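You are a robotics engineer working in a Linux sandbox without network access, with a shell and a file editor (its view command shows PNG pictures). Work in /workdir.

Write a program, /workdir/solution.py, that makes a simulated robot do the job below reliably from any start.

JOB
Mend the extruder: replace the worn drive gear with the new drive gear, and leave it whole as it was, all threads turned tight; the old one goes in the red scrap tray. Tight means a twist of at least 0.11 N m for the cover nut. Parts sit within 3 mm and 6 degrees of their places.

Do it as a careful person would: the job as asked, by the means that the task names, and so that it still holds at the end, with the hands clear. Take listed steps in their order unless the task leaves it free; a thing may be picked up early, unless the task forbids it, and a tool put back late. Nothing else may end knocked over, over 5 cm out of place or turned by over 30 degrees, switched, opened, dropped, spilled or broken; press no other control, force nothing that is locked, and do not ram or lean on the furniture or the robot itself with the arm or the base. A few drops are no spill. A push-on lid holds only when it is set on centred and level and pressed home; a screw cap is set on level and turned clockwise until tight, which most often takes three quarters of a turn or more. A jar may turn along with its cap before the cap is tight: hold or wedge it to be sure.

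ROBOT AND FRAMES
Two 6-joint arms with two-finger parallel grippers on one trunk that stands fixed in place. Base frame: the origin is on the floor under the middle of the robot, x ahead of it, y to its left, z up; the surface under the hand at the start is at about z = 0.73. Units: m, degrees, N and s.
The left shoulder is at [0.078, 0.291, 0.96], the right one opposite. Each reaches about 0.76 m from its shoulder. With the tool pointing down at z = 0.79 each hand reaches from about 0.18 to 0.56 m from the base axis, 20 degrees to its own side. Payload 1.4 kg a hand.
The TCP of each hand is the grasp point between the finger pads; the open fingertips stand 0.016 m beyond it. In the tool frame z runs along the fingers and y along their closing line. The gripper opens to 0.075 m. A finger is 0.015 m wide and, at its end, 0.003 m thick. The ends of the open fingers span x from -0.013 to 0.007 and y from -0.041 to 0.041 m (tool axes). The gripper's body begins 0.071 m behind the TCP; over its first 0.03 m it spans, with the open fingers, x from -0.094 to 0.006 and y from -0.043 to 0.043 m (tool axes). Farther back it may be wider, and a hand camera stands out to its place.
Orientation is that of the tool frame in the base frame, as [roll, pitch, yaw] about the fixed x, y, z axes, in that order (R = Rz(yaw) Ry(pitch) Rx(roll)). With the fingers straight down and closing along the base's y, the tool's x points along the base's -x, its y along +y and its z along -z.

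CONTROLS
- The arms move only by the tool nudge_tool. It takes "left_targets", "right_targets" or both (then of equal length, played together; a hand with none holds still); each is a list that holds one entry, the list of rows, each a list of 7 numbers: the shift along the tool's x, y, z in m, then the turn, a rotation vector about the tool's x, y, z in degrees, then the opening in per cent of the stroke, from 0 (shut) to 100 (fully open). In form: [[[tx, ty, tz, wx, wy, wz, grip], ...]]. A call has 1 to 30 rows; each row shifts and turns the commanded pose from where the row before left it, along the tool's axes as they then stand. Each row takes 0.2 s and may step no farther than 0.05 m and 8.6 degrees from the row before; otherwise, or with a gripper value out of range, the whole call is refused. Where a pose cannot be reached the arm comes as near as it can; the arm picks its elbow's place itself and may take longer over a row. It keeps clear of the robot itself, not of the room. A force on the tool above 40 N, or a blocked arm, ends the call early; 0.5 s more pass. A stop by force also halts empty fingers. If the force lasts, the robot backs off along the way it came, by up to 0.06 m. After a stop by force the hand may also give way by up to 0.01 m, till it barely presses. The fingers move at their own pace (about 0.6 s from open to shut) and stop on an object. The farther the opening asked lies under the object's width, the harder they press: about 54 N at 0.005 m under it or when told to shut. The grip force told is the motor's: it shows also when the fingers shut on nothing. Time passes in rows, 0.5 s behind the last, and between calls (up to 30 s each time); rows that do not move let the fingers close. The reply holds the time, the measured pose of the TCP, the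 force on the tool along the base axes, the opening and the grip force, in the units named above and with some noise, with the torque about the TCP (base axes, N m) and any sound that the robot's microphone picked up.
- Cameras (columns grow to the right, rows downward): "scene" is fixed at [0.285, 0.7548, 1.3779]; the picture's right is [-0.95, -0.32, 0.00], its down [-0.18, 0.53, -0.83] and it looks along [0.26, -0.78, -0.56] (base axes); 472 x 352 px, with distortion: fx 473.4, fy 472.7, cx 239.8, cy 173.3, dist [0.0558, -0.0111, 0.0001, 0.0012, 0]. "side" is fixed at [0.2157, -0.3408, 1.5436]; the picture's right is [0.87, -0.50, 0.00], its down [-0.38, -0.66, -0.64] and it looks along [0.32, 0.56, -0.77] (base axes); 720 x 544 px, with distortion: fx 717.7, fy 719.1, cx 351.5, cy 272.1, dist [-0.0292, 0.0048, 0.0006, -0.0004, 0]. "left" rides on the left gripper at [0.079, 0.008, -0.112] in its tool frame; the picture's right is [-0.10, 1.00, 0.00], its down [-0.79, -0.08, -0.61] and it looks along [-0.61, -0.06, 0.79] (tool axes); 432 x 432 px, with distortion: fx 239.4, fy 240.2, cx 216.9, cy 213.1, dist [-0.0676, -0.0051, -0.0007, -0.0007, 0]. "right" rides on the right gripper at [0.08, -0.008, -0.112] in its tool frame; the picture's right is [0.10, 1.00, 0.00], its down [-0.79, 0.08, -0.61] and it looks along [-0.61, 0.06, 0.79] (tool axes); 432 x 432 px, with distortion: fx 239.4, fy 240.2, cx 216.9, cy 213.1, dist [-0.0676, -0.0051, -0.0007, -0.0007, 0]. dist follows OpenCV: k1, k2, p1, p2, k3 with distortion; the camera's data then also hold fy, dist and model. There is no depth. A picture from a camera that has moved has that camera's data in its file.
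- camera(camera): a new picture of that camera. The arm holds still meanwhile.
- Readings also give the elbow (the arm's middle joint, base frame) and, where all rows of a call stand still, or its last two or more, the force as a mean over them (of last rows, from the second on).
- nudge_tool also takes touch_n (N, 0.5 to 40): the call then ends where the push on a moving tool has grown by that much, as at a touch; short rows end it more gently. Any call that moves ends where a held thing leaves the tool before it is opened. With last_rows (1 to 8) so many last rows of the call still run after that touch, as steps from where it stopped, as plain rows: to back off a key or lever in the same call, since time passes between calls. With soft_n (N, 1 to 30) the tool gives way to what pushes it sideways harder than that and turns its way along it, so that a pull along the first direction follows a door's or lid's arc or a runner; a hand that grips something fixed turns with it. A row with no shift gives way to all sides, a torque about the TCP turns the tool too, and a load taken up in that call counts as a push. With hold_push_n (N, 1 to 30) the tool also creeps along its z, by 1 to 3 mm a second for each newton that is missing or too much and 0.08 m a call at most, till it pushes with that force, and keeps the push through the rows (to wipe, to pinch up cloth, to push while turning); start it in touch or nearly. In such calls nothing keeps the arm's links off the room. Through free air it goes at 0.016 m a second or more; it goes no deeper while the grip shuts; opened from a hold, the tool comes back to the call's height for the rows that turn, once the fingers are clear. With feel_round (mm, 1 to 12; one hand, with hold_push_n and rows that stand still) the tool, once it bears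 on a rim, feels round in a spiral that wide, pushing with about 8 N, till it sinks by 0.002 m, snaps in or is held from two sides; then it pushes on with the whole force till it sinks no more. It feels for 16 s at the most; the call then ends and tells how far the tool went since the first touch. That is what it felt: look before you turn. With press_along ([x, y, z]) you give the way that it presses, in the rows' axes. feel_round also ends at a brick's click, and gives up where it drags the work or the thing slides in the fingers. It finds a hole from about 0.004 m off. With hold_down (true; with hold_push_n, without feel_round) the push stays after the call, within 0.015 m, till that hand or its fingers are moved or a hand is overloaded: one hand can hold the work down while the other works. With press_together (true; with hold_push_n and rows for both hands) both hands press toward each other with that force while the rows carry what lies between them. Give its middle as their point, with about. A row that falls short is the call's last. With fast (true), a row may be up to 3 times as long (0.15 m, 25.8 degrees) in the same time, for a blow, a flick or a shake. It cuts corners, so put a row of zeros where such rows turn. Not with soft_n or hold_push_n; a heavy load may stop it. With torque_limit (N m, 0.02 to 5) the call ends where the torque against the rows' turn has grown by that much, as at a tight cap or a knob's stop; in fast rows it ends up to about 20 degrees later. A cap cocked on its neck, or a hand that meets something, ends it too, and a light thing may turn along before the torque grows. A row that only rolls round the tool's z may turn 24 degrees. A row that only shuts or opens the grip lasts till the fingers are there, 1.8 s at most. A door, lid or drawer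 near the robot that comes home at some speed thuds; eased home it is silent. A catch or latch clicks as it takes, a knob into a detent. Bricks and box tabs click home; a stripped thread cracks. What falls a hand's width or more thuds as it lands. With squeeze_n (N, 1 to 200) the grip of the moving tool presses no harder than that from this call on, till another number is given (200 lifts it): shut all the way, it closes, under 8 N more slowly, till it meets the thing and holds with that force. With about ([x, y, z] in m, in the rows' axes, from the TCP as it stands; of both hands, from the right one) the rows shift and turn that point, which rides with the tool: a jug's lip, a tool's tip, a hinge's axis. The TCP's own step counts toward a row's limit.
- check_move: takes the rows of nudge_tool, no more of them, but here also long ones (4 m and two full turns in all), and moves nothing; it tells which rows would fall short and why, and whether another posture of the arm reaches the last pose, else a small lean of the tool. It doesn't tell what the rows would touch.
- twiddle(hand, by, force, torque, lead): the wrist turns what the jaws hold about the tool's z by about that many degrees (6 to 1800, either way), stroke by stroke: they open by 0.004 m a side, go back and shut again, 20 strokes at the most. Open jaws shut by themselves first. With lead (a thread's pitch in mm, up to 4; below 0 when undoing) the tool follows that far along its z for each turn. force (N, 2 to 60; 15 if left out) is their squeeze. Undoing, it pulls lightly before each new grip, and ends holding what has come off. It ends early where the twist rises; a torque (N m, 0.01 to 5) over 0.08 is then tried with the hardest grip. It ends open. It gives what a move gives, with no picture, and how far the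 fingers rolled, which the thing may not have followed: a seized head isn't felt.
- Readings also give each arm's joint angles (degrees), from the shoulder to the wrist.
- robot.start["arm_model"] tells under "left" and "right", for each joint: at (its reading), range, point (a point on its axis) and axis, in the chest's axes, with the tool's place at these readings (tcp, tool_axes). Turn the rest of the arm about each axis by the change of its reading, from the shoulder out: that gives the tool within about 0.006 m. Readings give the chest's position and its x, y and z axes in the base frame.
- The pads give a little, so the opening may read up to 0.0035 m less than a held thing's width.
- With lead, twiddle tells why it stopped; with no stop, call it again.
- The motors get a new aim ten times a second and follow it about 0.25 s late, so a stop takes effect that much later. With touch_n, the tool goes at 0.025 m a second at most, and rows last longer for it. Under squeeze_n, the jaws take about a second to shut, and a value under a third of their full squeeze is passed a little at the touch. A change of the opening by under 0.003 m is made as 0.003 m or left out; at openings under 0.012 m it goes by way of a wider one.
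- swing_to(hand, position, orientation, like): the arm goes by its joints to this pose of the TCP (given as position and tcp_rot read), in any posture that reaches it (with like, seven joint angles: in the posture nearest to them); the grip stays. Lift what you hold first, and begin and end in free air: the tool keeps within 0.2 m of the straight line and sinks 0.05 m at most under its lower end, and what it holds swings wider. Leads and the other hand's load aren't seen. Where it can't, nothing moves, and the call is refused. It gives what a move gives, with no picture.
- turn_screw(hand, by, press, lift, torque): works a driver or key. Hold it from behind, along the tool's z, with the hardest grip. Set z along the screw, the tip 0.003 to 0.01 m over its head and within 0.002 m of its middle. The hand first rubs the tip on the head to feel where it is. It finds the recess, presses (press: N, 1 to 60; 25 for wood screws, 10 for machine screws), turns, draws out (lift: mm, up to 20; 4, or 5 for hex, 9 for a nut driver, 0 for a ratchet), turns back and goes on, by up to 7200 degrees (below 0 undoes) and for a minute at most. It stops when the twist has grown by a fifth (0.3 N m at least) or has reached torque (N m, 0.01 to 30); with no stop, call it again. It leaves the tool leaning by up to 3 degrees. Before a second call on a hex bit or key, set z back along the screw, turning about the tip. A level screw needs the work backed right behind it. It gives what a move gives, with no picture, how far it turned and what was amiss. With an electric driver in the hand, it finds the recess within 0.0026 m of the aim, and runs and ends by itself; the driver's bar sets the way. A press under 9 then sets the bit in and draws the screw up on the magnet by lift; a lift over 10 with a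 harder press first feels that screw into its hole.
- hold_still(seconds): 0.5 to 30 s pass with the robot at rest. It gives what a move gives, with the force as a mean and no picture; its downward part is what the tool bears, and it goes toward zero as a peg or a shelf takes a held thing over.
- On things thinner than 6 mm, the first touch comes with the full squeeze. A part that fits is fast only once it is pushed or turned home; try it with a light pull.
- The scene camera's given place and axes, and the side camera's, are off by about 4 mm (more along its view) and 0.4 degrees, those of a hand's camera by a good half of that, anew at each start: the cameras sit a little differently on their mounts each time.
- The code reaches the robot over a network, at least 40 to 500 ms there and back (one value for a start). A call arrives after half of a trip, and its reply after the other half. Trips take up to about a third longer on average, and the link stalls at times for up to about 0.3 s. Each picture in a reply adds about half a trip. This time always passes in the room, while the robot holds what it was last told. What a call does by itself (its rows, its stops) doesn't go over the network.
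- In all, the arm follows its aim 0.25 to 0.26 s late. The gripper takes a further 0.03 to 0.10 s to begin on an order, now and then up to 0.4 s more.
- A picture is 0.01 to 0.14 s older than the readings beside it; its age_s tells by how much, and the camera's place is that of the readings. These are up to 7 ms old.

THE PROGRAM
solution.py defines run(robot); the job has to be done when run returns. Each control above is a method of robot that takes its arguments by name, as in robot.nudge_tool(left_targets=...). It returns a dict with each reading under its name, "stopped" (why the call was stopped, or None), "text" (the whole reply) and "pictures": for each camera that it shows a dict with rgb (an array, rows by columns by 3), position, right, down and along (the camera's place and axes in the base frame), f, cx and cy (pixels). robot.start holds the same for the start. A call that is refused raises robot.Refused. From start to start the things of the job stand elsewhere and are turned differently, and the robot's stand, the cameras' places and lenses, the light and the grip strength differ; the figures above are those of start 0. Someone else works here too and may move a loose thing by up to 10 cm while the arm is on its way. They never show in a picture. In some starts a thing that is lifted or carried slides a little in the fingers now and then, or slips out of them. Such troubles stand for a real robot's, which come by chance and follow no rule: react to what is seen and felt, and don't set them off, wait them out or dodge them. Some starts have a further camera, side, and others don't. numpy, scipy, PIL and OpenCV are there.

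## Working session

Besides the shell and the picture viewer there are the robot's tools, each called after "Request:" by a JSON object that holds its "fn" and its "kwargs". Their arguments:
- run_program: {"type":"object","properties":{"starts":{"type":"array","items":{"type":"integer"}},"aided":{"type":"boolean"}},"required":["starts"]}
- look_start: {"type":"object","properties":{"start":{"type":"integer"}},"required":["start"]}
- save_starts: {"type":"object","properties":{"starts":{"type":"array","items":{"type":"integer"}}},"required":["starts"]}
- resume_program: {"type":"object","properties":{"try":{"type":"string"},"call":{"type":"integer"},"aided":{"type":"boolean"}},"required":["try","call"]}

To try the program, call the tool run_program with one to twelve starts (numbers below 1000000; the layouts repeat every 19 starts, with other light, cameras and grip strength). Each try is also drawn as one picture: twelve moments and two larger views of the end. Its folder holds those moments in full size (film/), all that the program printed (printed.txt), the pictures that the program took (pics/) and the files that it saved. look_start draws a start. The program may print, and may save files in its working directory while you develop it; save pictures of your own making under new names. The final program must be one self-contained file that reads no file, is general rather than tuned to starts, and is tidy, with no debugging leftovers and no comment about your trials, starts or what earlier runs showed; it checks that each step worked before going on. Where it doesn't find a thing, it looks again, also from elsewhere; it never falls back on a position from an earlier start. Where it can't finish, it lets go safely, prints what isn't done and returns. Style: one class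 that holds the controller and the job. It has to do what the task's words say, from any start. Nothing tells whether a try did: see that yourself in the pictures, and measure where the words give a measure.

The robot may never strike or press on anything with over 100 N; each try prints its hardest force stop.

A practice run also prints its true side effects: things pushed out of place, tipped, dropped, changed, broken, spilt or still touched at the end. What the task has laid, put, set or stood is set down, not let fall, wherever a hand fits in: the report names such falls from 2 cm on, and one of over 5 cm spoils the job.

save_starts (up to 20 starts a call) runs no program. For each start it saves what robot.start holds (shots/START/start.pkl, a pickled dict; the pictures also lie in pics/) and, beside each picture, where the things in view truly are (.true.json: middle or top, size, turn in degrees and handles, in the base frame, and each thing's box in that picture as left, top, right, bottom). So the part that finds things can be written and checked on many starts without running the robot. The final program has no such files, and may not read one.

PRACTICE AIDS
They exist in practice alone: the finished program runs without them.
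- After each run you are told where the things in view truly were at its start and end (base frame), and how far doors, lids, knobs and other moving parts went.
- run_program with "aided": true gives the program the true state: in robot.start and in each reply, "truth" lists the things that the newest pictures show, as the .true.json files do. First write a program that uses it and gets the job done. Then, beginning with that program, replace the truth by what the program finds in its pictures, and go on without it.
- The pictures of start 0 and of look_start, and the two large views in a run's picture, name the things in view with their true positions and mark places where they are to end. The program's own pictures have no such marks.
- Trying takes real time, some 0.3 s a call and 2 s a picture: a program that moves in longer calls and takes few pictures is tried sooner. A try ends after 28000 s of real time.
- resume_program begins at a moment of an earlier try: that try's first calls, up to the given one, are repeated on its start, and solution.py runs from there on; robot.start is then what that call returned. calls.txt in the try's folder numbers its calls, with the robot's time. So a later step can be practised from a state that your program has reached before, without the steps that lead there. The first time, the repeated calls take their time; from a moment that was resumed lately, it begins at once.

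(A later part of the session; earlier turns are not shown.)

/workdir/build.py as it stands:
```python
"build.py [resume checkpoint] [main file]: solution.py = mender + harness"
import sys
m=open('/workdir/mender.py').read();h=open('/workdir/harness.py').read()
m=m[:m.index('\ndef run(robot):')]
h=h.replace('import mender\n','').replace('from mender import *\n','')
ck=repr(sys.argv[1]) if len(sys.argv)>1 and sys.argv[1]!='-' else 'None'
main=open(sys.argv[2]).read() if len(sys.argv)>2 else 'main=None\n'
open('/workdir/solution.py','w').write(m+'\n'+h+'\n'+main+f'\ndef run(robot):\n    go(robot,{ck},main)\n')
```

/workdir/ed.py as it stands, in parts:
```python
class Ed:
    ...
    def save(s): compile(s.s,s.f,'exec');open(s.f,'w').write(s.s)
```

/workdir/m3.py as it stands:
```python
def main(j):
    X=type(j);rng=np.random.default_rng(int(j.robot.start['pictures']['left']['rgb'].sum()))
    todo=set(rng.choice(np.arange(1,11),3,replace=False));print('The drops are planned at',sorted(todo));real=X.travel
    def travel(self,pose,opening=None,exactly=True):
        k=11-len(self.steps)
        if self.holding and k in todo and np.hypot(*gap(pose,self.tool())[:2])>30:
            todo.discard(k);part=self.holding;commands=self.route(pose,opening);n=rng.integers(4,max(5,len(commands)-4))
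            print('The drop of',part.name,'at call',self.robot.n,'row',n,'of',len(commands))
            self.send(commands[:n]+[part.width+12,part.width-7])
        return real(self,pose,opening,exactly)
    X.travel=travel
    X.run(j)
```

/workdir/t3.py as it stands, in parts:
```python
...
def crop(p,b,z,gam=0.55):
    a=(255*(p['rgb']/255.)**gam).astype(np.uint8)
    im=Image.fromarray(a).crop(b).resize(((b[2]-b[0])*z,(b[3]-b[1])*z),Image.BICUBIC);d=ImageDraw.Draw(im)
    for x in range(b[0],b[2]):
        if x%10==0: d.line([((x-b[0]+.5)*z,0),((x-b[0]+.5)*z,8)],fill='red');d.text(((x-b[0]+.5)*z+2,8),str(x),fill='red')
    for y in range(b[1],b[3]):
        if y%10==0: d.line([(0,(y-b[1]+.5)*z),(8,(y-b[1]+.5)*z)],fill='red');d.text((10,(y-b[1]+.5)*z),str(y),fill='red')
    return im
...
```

Request:
{"fn": "run_program", "kwargs": {"starts": [67,68,69,70,71,72,73,74,75,76,77,78]}}

```text
start 67: the program ran to its end; ended at 833 s after 305 calls; force stops 0; side effects: none; picture: runs/046_start67/film.png
truly, at the start (base frame, m): new drive gear middle [0.442, 0.021, 0.747], turned 6.0 degrees; extruder cover middle [0.525, 0.13, 0.804], turned -90.0 degrees; cover nut middle [0.525, 0.165, 0.815], turned -90.0 degrees; cover nut middle [0.525, 0.095, 0.815], turned -90.0 degrees; feed wheel middle [0.525, 0.13, 0.819], turned -90.0 degrees; red scrap tray top [0.567, -0.039, 0.743], turned -170.0 degrees; extruder body middle [0.525, 0.13, 0.78], turned -90.0 degrees; printer repair board middle [0.535, 0.13, 0.741], turned -90.0 degrees; scrap tray middle [0.567, -0.039, 0.75], turned -170.0 degrees
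truly, at the end (base frame, m): new drive gear middle [0.525, 0.13, 0.791], turned -48.0 degrees; extruder cover middle [0.526, 0.13, 0.804], turned -91.0 degrees; cover nut middle [0.526, 0.165, 0.815], turned -120.0 degrees; cover nut middle [0.524, 0.095, 0.815], turned -114.0 degrees; feed wheel middle [0.525, 0.13, 0.819], turned -92.0 degrees; worn drive gear middle [0.56, -0.038, 0.751], turned -35.0 degrees; red scrap tray top [0.567, -0.039, 0.743], turned -170.0 degrees; extruder body middle [0.525, 0.13, 0.78], turned -91.0 degrees; printer repair board middle [0.535, 0.13, 0.741], turned -90.0 degrees; scrap tray middle [0.567, -0.039, 0.75], turned -170.0 degrees; extruder leaflet middle [0.818, 0.153, 0.863], turned -77.0 degrees; yellow bench cloth middle [0.606, -0.333, 0.749], its own corners [[0.542, -0.266, 0.739], [0.591, -0.337, 0.73], [0.579, -0.379, 0.742], [0.66, -0.262, 0.731]], 25% lying open
The extruder is mended.

start 68: the program ran to its end; ended at 827 s after 310 calls; force stops 0; side effects: none; picture: runs/046_start68/film.png
truly, at the start (base frame, m): new drive gear middle [0.524, 0.016, 0.747], turned -32.0 degrees; extruder cover middle [0.525, 0.13, 0.804], turned -90.0 degrees; cover nut middle [0.525, 0.165, 0.815], turned -90.0 degrees; cover nut middle [0.525, 0.095, 0.815], turned -90.0 degrees; feed wheel middle [0.525, 0.13, 0.819], turned -90.0 degrees; red scrap tray top [0.575, -0.07, 0.743], turned -90.0 degrees; extruder body middle [0.525, 0.13, 0.78], turned -90.0 degrees; printer repair board middle [0.535, 0.13, 0.741], turned -90.0 degrees; scrap tray middle [0.575, -0.07, 0.75], turned -90.0 degrees
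truly, at the end (base frame, m): new drive gear middle [0.525, 0.13, 0.791], turned -89.0 degrees; extruder cover middle [0.524, 0.131, 0.804], turned -91.0 degrees; cover nut middle [0.526, 0.165, 0.815], turned -129.0 degrees; cover nut middle [0.524, 0.095, 0.815], turned -126.0 degrees; feed wheel middle [0.525, 0.13, 0.819], turned -91.0 degrees; worn drive gear middle [0.586, -0.055, 0.751], turned -1.0 degrees; red scrap tray top [0.575, -0.07, 0.743], turned -90.0 degrees; extruder body middle [0.525, 0.13, 0.78], turned -91.0 degrees; printer repair board middle [0.535, 0.13, 0.741], turned -90.0 degrees; scrap tray middle [0.575, -0.07, 0.75], turned -90.0 degrees; extruder leaflet middle [0.806, 0.126, 0.863], turned -91.0 degrees; yellow bench cloth middle [0.606, -0.333, 0.749], its own corners [[0.542, -0.266, 0.739], [0.591, -0.337, 0.73], [0.579, -0.379, 0.742], [0.66, -0.262, 0.731]], 25% lying open
The extruder is mended.

start 69: the program ran to its end; ended at 835 s after 333 calls; force stops 0; side effects: none; picture: runs/046_start69/film.png
truly, at the start (base frame, m): new drive gear middle [0.401, -0.012, 0.737], turned -90.0 degrees; extruder cover middle [0.525, 0.08, 0.804], turned -90.0 degrees; cover nut middle [0.525, 0.115, 0.815], turned -90.0 degrees; cover nut middle [0.525, 0.045, 0.815], turned -90.0 degrees; feed wheel middle [0.525, 0.08, 0.819], turned -90.0 degrees; red scrap tray top [0.575, -0.12, 0.743], turned -90.0 degrees; extruder body middle [0.525, 0.08, 0.78], turned -90.0 degrees; printer repair board middle [0.535, 0.08, 0.741], turned -90.0 degrees; scrap tray middle [0.575, -0.12, 0.75], turned -90.0 degrees
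truly, at the end (base frame, m): new drive gear middle [0.525, 0.08, 0.791], turned -105.0 degrees; extruder cover middle [0.525, 0.08, 0.804], turned -90.0 degrees; cover nut middle [0.526, 0.115, 0.815], turned -118.0 degrees; cover nut middle [0.524, 0.045, 0.815], turned -120.0 degrees; feed wheel middle [0.525, 0.08, 0.819], turned -92.0 degrees; red scrap tray top [0.575, -0.12, 0.743], turned -90.0 degrees; extruder body middle [0.525, 0.08, 0.78], turned -91.0 degrees; printer repair board middle [0.535, 0.08, 0.741], turned -90.0 degrees; scrap tray middle [0.575, -0.12, 0.75], turned -90.0 degrees; extruder leaflet middle [0.815, 0.092, 0.863], turned -101.0 degrees; yellow bench cloth middle [0.606, -0.383, 0.749], its own corners [[0.542, -0.316, 0.739], [0.591, -0.387, 0.73], [0.579, -0.429, 0.742], [0.66, -0.312, 0.731]], 25% lying open
Trying again: the new gear is not where it should be.
The extruder is mended.

start 70: the program ran to its end; ended at 975 s after 342 calls; force stops 0; side effects: none; picture: runs/046_start70/film.png
truly, at the start (base frame, m): new drive gear middle [0.426, 0.114, 0.747], turned 77.0 degrees; extruder cover middle [0.525, 0.08, 0.804], turned -90.0 degrees; cover nut middle [0.525, 0.115, 0.815], turned -90.0 degrees; cover nut middle [0.525, 0.045, 0.815], turned -90.0 degrees; feed wheel middle [0.525, 0.08, 0.819], turned -90.0 degrees; red scrap tray top [0.554, -0.097, 0.743], turned -166.0 degrees; extruder body middle [0.525, 0.08, 0.78], turned -90.0 degrees; printer repair board middle [0.535, 0.08, 0.741], turned -90.0 degrees; scrap tray middle [0.554, -0.097, 0.75], turned -166.0 degrees
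truly, at the end (base frame, m): new drive gear middle [0.525, 0.08, 0.791], turned -47.0 degrees; extruder cover middle [0.525, 0.08, 0.804], turned -90.0 degrees; cover nut middle [0.526, 0.115, 0.815], turned -117.0 degrees; cover nut middle [0.525, 0.045, 0.815], turned -120.0 degrees; feed wheel middle [0.525, 0.08, 0.819], turned -91.0 degrees; worn drive gear middle [0.549, -0.101, 0.751], turned -39.0 degrees; red scrap tray top [0.554, -0.097, 0.743], turned -166.0 degrees; extruder body middle [0.525, 0.08, 0.78], turned -91.0 degrees; printer repair board middle [0.535, 0.08, 0.741], turned -90.0 degrees; scrap tray middle [0.554, -0.097, 0.75], turned -166.0 degrees; extruder leaflet middle [0.805, 0.019, 0.863], turned -89.0 degrees; yellow bench cloth middle [0.606, -0.383, 0.749], its own corners [[0.542, -0.316, 0.739], [0.591, -0.387, 0.73], [0.579, -0.429, 0.742], [0.66, -0.312, 0.731]], 25% lying open
The extruder is mended.

start 71: the program ran to its end; ended at 870 s after 343 calls; force stops 0; side effects: none; picture: runs/046_start71/film.png
truly, at the start (base frame, m): new drive gear middle [0.52, 0.204, 0.747], turned 34.0 degrees; extruder cover middle [0.525, 0.08, 0.804], turned -90.0 degrees; cover nut middle [0.525, 0.115, 0.815], turned -90.0 degrees; cover nut middle [0.525, 0.045, 0.815], turned -90.0 degrees; feed wheel middle [0.525, 0.08, 0.819], turned -90.0 degrees; red scrap tray top [0.551, -0.104, 0.743], turned -32.0 degrees; extruder body middle [0.525, 0.08, 0.78], turned -90.0 degrees; scrap tray middle [0.551, -0.104, 0.75], turned -32.0 degrees; printer repair board middle [0.535, 0.08, 0.741], turned -90.0 degrees; pink screen cloth middle [0.605, 0.513, 0.751], its own corners [[0.566, 0.601, 0.732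], [0.589, 0.51, 0.731], [0.641, 0.447, 0.731], [0.622, 0.545, 0.78]], 20% lying open
truly, at the end (base frame, m): new drive gear middle [0.525, 0.08, 0.791], turned -47.0 degrees; extruder cover middle [0.526, 0.079, 0.804], turned -91.0 degrees; cover nut middle [0.526, 0.115, 0.815], turned -127.0 degrees; cover nut middle [0.524, 0.045, 0.815], turned -130.0 degrees; feed wheel middle [0.525, 0.08, 0.819], turned -93.0 degrees; worn drive gear middle [0.55, -0.092, 0.751], turned -24.0 degrees; red scrap tray top [0.551, -0.104, 0.743], turned -32.0 degrees; extruder body middle [0.525, 0.08, 0.78], turned -91.0 degrees; printer repair board middle [0.535, 0.08, 0.741], turned -90.0 degrees; scrap tray middle [0.551, -0.104, 0.75], turned -32.0 degrees; extruder leaflet middle [0.785, 0.059, 0.863], turned -94.0 degrees; yellow bench cloth middle [0.606, -0.383, 0.749], its own corners [[0.542, -0.316, 0.739], [0.591, -0.387, 0.73], [0.579, -0.429, 0.742], [0.66, -0.312, 0.731]], 25% lying open
The extruder is mended.

start 72: the program ran to its end; ended at 926 s after 350 calls; force stops 0; side effects: none; picture: runs/046_start72/film.png
truly, at the start (base frame, m): new drive gear middle [0.438, 0.077, 0.747], turned 162.0 degrees; extruder cover middle [0.525, 0.08, 0.804], turned -90.0 degrees; cover nut middle [0.525, 0.115, 0.815], turned -90.0 degrees; cover nut middle [0.525, 0.045, 0.815], turned -90.0 degrees; feed wheel middle [0.525, 0.08, 0.819], turned -90.0 degrees; red scrap tray top [0.57, -0.067, 0.743], turned 121.0 degrees; extruder body middle [0.525, 0.08, 0.78], turned -90.0 degrees; printer repair board middle [0.535, 0.08, 0.741], turned -90.0 degrees; scrap tray middle [0.57, -0.067, 0.75], turned 121.0 degrees
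truly, at the end (base frame, m): new drive gear middle [0.525, 0.08, 0.791], turned 104.0 degrees; extruder cover middle [0.525, 0.081, 0.804], turned -90.0 degrees; cover nut middle [0.526, 0.115, 0.815], turned 174.0 degrees; cover nut middle [0.524, 0.045, 0.815], turned -118.0 degrees; feed wheel middle [0.525, 0.08, 0.819], turned -93.0 degrees; worn drive gear middle [0.568, -0.061, 0.751], turned -36.0 degrees; red scrap tray top [0.57, -0.067, 0.743], turned 121.0 degrees; extruder body middle [0.525, 0.08, 0.78], turned -91.0 degrees; printer repair board middle [0.535, 0.08, 0.741], turned -90.0 degrees; scrap tray middle [0.57, -0.067, 0.75], turned 121.0 degrees; extruder leaflet middle [0.856, -0.001, 0.863], turned -94.0 degrees; yellow bench cloth middle [0.606, -0.383, 0.749], its own corners [[0.542, -0.316, 0.739], [0.591, -0.387, 0.73], [0.579, -0.429, 0.742], [0.66, -0.312, 0.731]], 25% lying open
The extruder is mended.

start 73: the program ran to its end; ended at 937 s after 353 calls; force stops 0; side effects: none; picture: runs/046_start73/film.png
truly, at the start (base frame, m): new drive gear middle [0.437, -0.138, 0.747], turned -118.0 degrees; extruder cover middle [0.525, 0.08, 0.804], turned -90.0 degrees; cover nut middle [0.525, 0.115, 0.815], turned -90.0 degrees; cover nut middle [0.525, 0.045, 0.815], turned -90.0 degrees; feed wheel middle [0.525, 0.08, 0.819], turned -90.0 degrees; red scrap tray top [0.575, -0.12, 0.743], turned -90.0 degrees; extruder body middle [0.525, 0.08, 0.78], turned -90.0 degrees; printer repair board middle [0.535, 0.08, 0.741], turned -90.0 degrees; scrap tray middle [0.575, -0.12, 0.75], turned -90.0 degrees
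truly, at the end (base frame, m): new drive gear middle [0.524, 0.08, 0.791], turned -149.0 degrees; extruder cover middle [0.525, 0.08, 0.804], turned -90.0 degrees; cover nut middle [0.525, 0.115, 0.815], turned -118.0 degrees; cover nut middle [0.524, 0.045, 0.815], turned -122.0 degrees; feed wheel middle [0.525, 0.08, 0.819], turned -90.0 degrees; worn drive gear middle [0.595, -0.104, 0.751], turned -41.0 degrees; red scrap tray top [0.575, -0.12, 0.743], turned -90.0 degrees; extruder body middle [0.525, 0.08, 0.78], turned -91.0 degrees; printer repair board middle [0.535, 0.08, 0.741], turned -90.0 degrees; scrap tray middle [0.575, -0.12, 0.75], turned -90.0 degrees; extruder leaflet middle [0.829, 0.064, 0.863], turned -80.0 degrees; yellow bench cloth middle [0.606, -0.383, 0.749], its own corners [[0.542, -0.316, 0.739], [0.591, -0.387, 0.73], [0.579, -0.429, 0.742], [0.66, -0.312, 0.731]], 25% lying open
The extruder is mended.

start 74: the program ran to its end; ended at 916 s after 374 calls; force stops 0; side effects: none; picture: runs/046_start74/film.png
truly, at the start (base frame, m): new drive gear middle [0.426, 0.0, 0.747], turned -109.0 degrees; extruder cover middle [0.525, 0.08, 0.804], turned -90.0 degrees; cover nut middle [0.525, 0.115, 0.815], turned -90.0 degrees; cover nut middle [0.525, 0.045, 0.815], turned -90.0 degrees; feed wheel middle [0.525, 0.08, 0.819], turned -90.0 degrees; red scrap tray top [0.575, -0.12, 0.743], turned -90.0 degrees; extruder body middle [0.525, 0.08, 0.78], turned -90.0 degrees; printer repair board middle [0.535, 0.08, 0.741], turned -90.0 degrees; scrap tray middle [0.575, -0.12, 0.75], turned -90.0 degrees
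truly, at the end (base frame, m): new drive gear middle [0.524, 0.08, 0.791], turned -149.0 degrees; extruder cover middle [0.525, 0.08, 0.804], turned -91.0 degrees; cover nut middle [0.525, 0.115, 0.815], turned -148.0 degrees; cover nut middle [0.524, 0.045, 0.815], turned -127.0 degrees; feed wheel middle [0.525, 0.08, 0.819], turned -94.0 degrees; worn drive gear middle [0.577, -0.108, 0.751], turned -48.0 degrees; red scrap tray top [0.575, -0.12, 0.743], turned -90.0 degrees; extruder body middle [0.525, 0.08, 0.78], turned -91.0 degrees; printer repair board middle [0.535, 0.08, 0.741], turned -90.0 degrees; scrap tray middle [0.575, -0.12, 0.75], turned -90.0 degrees; extruder leaflet middle [0.802, 0.078, 0.863], turned -85.0 degrees; yellow bench cloth middle [0.606, -0.383, 0.749], its own corners [[0.542, -0.316, 0.739], [0.591, -0.387, 0.73], [0.579, -0.429, 0.742], [0.66, -0.312, 0.731]], 25% lying open
The extruder is mended.

start 75: the program ran to its end; ended at 863 s after 323 calls; force stops 0; side effects: none; picture: runs/046_start75/film.png
truly, at the start (base frame, m): new drive gear middle [0.441, -0.117, 0.747], turned 177.0 degrees; extruder cover middle [0.525, 0.08, 0.804], turned -90.0 degrees; cover nut middle [0.525, 0.115, 0.815], turned -90.0 degrees; cover nut middle [0.525, 0.045, 0.815], turned -90.0 degrees; feed wheel middle [0.525, 0.08, 0.819], turned -90.0 degrees; red scrap tray top [0.543, -0.065, 0.743], turned -121.0 degrees; extruder body middle [0.525, 0.08, 0.78], turned -90.0 degrees; scrap tray middle [0.543, -0.065, 0.75], turned -121.0 degrees; printer repair board middle [0.535, 0.08, 0.741], turned -90.0 degrees
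truly, at the end (base frame, m): extruder cover middle [0.525, 0.081, 0.804], turned -90.0 degrees; cover nut middle [0.526, 0.115, 0.815], turned -124.0 degrees; cover nut middle [0.524, 0.045, 0.815], turned -137.0 degrees; feed wheel middle [0.525, 0.08, 0.819], turned -92.0 degrees; worn drive gear middle [0.553, -0.051, 0.751], turned -21.0 degrees; red scrap tray top [0.543, -0.065, 0.743], turned -121.0 degrees; extruder body middle [0.525, 0.08, 0.78], turned -91.0 degrees; printer repair board middle [0.535, 0.08, 0.741], turned -90.0 degrees; scrap tray middle [0.543, -0.065, 0.75], turned -121.0 degrees; extruder leaflet middle [0.799, 0.065, 0.863], turned -92.0 degrees; yellow bench cloth middle [0.606, -0.383, 0.749], its own corners [[0.542, -0.316, 0.739], [0.591, -0.387, 0.73], [0.579, -0.429, 0.742], [0.66, -0.312, 0.731]], 25% lying open
The extruder is mended.

start 76: the program ran to its end; ended at 929 s after 308 calls; force stops 0; side effects: none; picture: runs/046_start76/film.png
truly, at the start (base frame, m): new drive gear middle [0.47, -0.035, 0.747], turned -105.0 degrees; extruder cover middle [0.525, 0.13, 0.804], turned -90.0 degrees; cover nut middle [0.525, 0.165, 0.815], turned -90.0 degrees; cover nut middle [0.525, 0.095, 0.815], turned -90.0 degrees; feed wheel middle [0.525, 0.13, 0.819], turned -90.0 degrees; red scrap tray top [0.577, -0.01, 0.743], turned 153.0 degrees; extruder body middle [0.525, 0.13, 0.78], turned -90.0 degrees; printer repair board middle [0.535, 0.13, 0.741], turned -90.0 degrees; scrap tray middle [0.577, -0.01, 0.75], turned 153.0 degrees
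truly, at the end (base frame, m): new drive gear middle [0.525, 0.13, 0.791], turned -158.0 degrees; extruder cover middle [0.525, 0.131, 0.804], turned -90.0 degrees; cover nut middle [0.526, 0.165, 0.815], turned -119.0 degrees; cover nut middle [0.524, 0.095, 0.815], turned -128.0 degrees; feed wheel middle [0.525, 0.13, 0.819], turned -93.0 degrees; worn drive gear middle [0.572, 0.0, 0.751], turned -17.0 degrees; red scrap tray top [0.577, -0.01, 0.743], turned 152.0 degrees; extruder body middle [0.525, 0.13, 0.78], turned -91.0 degrees; printer repair board middle [0.535, 0.13, 0.741], turned -90.0 degrees; scrap tray middle [0.577, -0.01, 0.75], turned 152.0 degrees; extruder leaflet middle [0.806, 0.156, 0.863], turned -94.0 degrees; yellow bench cloth middle [0.606, -0.333, 0.749], its own corners [[0.542, -0.266, 0.739], [0.591, -0.337, 0.73], [0.579, -0.379, 0.742], [0.66, -0.262, 0.731]], 25% lying open
Trying again: the cover nut 2 is not where it should be.
The extruder is mended.

start 77: the program ran to its end; ended at 877 s after 310 calls; force stops 0; side effects: none; picture: runs/046_start77/film.png
truly, at the start (base frame, m): new drive gear middle [0.443, -0.023, 0.747], turned 61.0 degrees; extruder cover middle [0.525, 0.18, 0.804], turned -90.0 degrees; cover nut middle [0.525, 0.215, 0.815], turned -90.0 degrees; cover nut middle [0.525, 0.145, 0.815], turned -90.0 degrees; feed wheel middle [0.525, 0.18, 0.819], turned -90.0 degrees; red scrap tray top [0.548, 0.059, 0.743], turned 156.0 degrees; extruder body middle [0.525, 0.18, 0.78], turned -90.0 degrees; printer repair board middle [0.535, 0.18, 0.741], turned -90.0 degrees; scrap tray middle [0.548, 0.059, 0.75], turned 156.0 degrees
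truly, at the end (base frame, m): new drive gear middle [0.525, 0.18, 0.791], turned 13.0 degrees; extruder cover middle [0.525, 0.181, 0.804], turned -90.0 degrees; cover nut middle [0.526, 0.215, 0.815], turned -133.0 degrees; cover nut middle [0.524, 0.145, 0.815], turned -164.0 degrees; feed wheel middle [0.525, 0.18, 0.819], turned -92.0 degrees; worn drive gear middle [0.545, 0.066, 0.751], turned -27.0 degrees; red scrap tray top [0.548, 0.059, 0.743], turned 156.0 degrees; extruder body middle [0.525, 0.18, 0.78], turned -91.0 degrees; printer repair board middle [0.535, 0.18, 0.741], turned -90.0 degrees; scrap tray middle [0.548, 0.059, 0.75], turned 156.0 degrees; extruder leaflet middle [0.785, 0.111, 0.863], turned -86.0 degrees; yellow bench cloth middle [0.606, -0.283, 0.749], its own corners [[0.542, -0.216, 0.739], [0.591, -0.287, 0.73], [0.579, -0.329, 0.742], [0.66, -0.212, 0.731]], 25% lying open
Trying again: the cover nut 1 is not where it should be.
The extruder is mended.

start 78: the program ran to its end; ended at 766 s after 305 calls; force stops 0; side effects: none; picture: runs/046_start78/film.png
truly, at the start (base frame, m): new drive gear middle [0.468, 0.091, 0.747], turned -175.0 degrees; extruder cover middle [0.525, 0.18, 0.804], turned -90.0 degrees; cover nut middle [0.525, 0.215, 0.815], turned -90.0 degrees; cover nut middle [0.525, 0.145, 0.815], turned -90.0 degrees; feed wheel middle [0.525, 0.18, 0.819], turned -90.0 degrees; red scrap tray top [0.546, 0.044, 0.743], turned -175.0 degrees; extruder body middle [0.525, 0.18, 0.78], turned -90.0 degrees; printer repair board middle [0.535, 0.18, 0.741], turned -90.0 degrees; scrap tray middle [0.546, 0.044, 0.75], turned -175.0 degrees
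truly, at the end (base frame, m): new drive gear middle [0.525, 0.18, 0.791], turned 129.0 degrees; extruder cover middle [0.525, 0.18, 0.804], turned -91.0 degrees; cover nut middle [0.526, 0.215, 0.815], turned -119.0 degrees; cover nut middle [0.524, 0.145, 0.815], turned -122.0 degrees; feed wheel middle [0.525, 0.18, 0.819], turned -92.0 degrees; worn drive gear middle [0.536, 0.053, 0.751], turned -25.0 degrees; red scrap tray top [0.546, 0.044, 0.743], turned -175.0 degrees; extruder body middle [0.525, 0.18, 0.78], turned -91.0 degrees; printer repair board middle [0.535, 0.18, 0.741], turned -90.0 degrees; scrap tray middle [0.546, 0.044, 0.75], turned -175.0 degrees; extruder leaflet middle [0.805, 0.18, 0.863], turned -80.0 degrees; yellow bench cloth middle [0.606, -0.283, 0.749], its own corners [[0.542, -0.216, 0.739], [0.591, -0.287, 0.73], [0.579, -0.329, 0.742], [0.66, -0.212, 0.731]], 25% lying open
The extruder is mended.
```

```bash
cd /workdir && ls runs/046_start69/film | tr '\n' ' '; ls runs/046_start69/pics | grep -c png; python3 - <<'EOF'
import glob,numpy as np,cv2
from PIL import Image,ImageDraw
def best(run,mask,k=3):
    out=[]
    for f in sorted(glob.glob(f'/workdir/runs/{run}/pics/*left.png')):
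        a=np.array(Image.open(f).convert('RGB'));h,s,v=cv2.split(cv2.cvtColor(a.astype(np.float32)/255,cv2.COLOR_RGB2HSV));out.append((f,mask(h,s,v)[:260].sum()))
    return out
fs=best('046_start69',lambda h,s,v:((h<11)|(h>346))&(s>.5)&(v>.15))
i=int(np.argmax([x[1] for x in fs]));sel=[fs[i][0],fs[i+1][0],fs[i+2][0]]
fs=best('046_start75',lambda h,s,v:(h>38)&(h<62)&(s>.6)&(v>.2))
n=len(fs);print(n,[(k,x[1]) for k,x in enumerate(fs) if x[1]>150])
c=[k for k,x in enumerate(fs) if x[1]>150]
sel+=[fs[k][0] for k in (c[len(c)//2],c[-2],c[-1])]
m=Image.new('RGB',(1296,864))
for k,f in enumerate(sel):
    im=Image.open(f).convert('RGB').rotate(180);ImageDraw.Draw(im).text((4,4),f[14:],fill='yellow');m.paste(im,(k%3*432,k//3*432))
m.save('/workdir/pics/v.png')
EOF
```

```text
00_0s.png 01_30s.png 02_68s.png 03_98s.png 04_138s.png 05_199s.png 06_250s.png 07_356s.png 08_449s.png 09_562s.png 10_776s.png 11_835s.png 107
95 [(0, np.int64(528)), (1, np.int64(842)), (2, np.int64(1444)), (4, np.int64(152)), (6, np.int64(188)), (15, np.int64(375)), (16, np.int64(279)), (22, np.int64(1249)), (23, np.int64(778)), (24, np.int64(794)), (33, np.int64(175)), (37, np.int64(153)), (38, np.int64(2180)), (40, np.int64(441)), (41, np.int64(324)), (42, np.int64(216)), (43, np.int64(223)), (44, np.int64(309)), (45, np.int64(606)), (46, np.int64(640)), (47, np.int64(429)), (48, np.int64(302)), (59, np.int64(2305)), (62, np.int64(1368)), (63, np.int64(161)), (66, np.int64(3017)), (69, np.int64(1218)), (71, np.int64(432)), (72, np.int64(447)), (73, np.int64(206)), (82, np.int64(1046)), (83, np.int64(539))]
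```

View /workdir/pics/v.png

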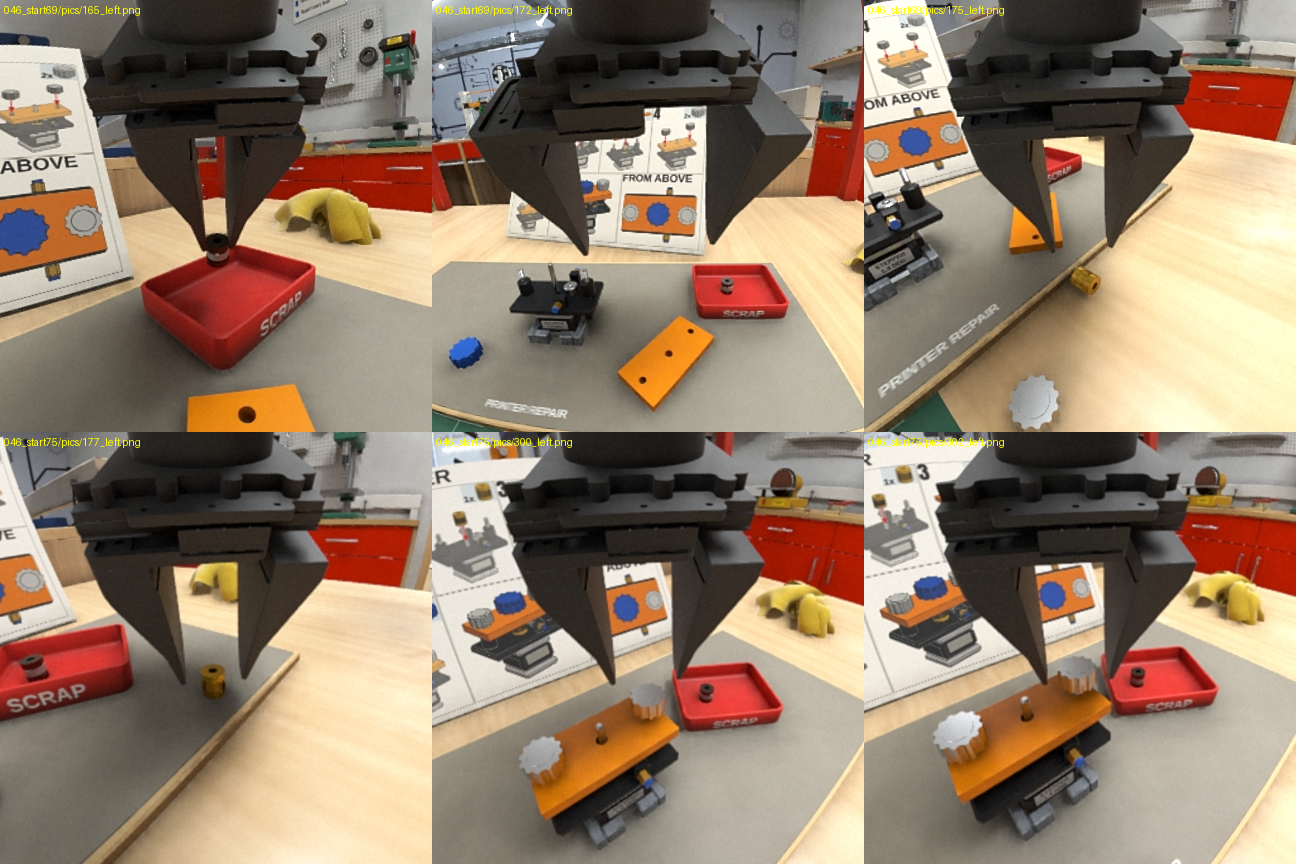

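```bash
cd /workdir && python3 - <<'EOF'
import glob
from PIL import Image,ImageDraw
fs=[f for f in sorted(glob.glob('/workdir/runs/046_start75/pics/*left.png')) if 186<=int(f.split('/')[-1][:3])<=206]
print([f[-12:-9] for f in fs])
fs=fs[::max(1,len(fs)//4)][:4]
m=Image.new('RGB',(1200,300))
for k,f in enumerate(fs):
    im=Image.open(f).convert('RGB').rotate(180).crop((66,132,366,432));ImageDraw.Draw(im).text((4,4),f[14:],fill='yellow');m.paste(im,(k*300,0))
m.save('/workdir/pics/v.png')
EOF
```

```text
['186', '188', '192', '194', '196', '198', '200', '202', '205']
```

View /workdir/pics/v.png

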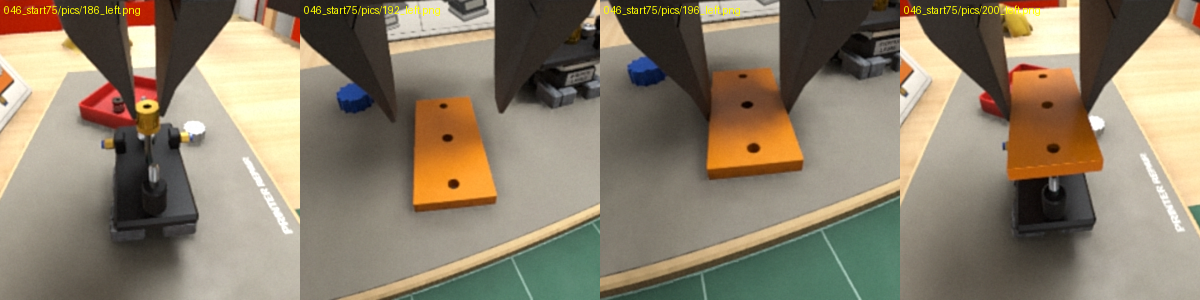

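```bash
cd /workdir && python3 build.py - m3.py
```

```text
(no output)
```

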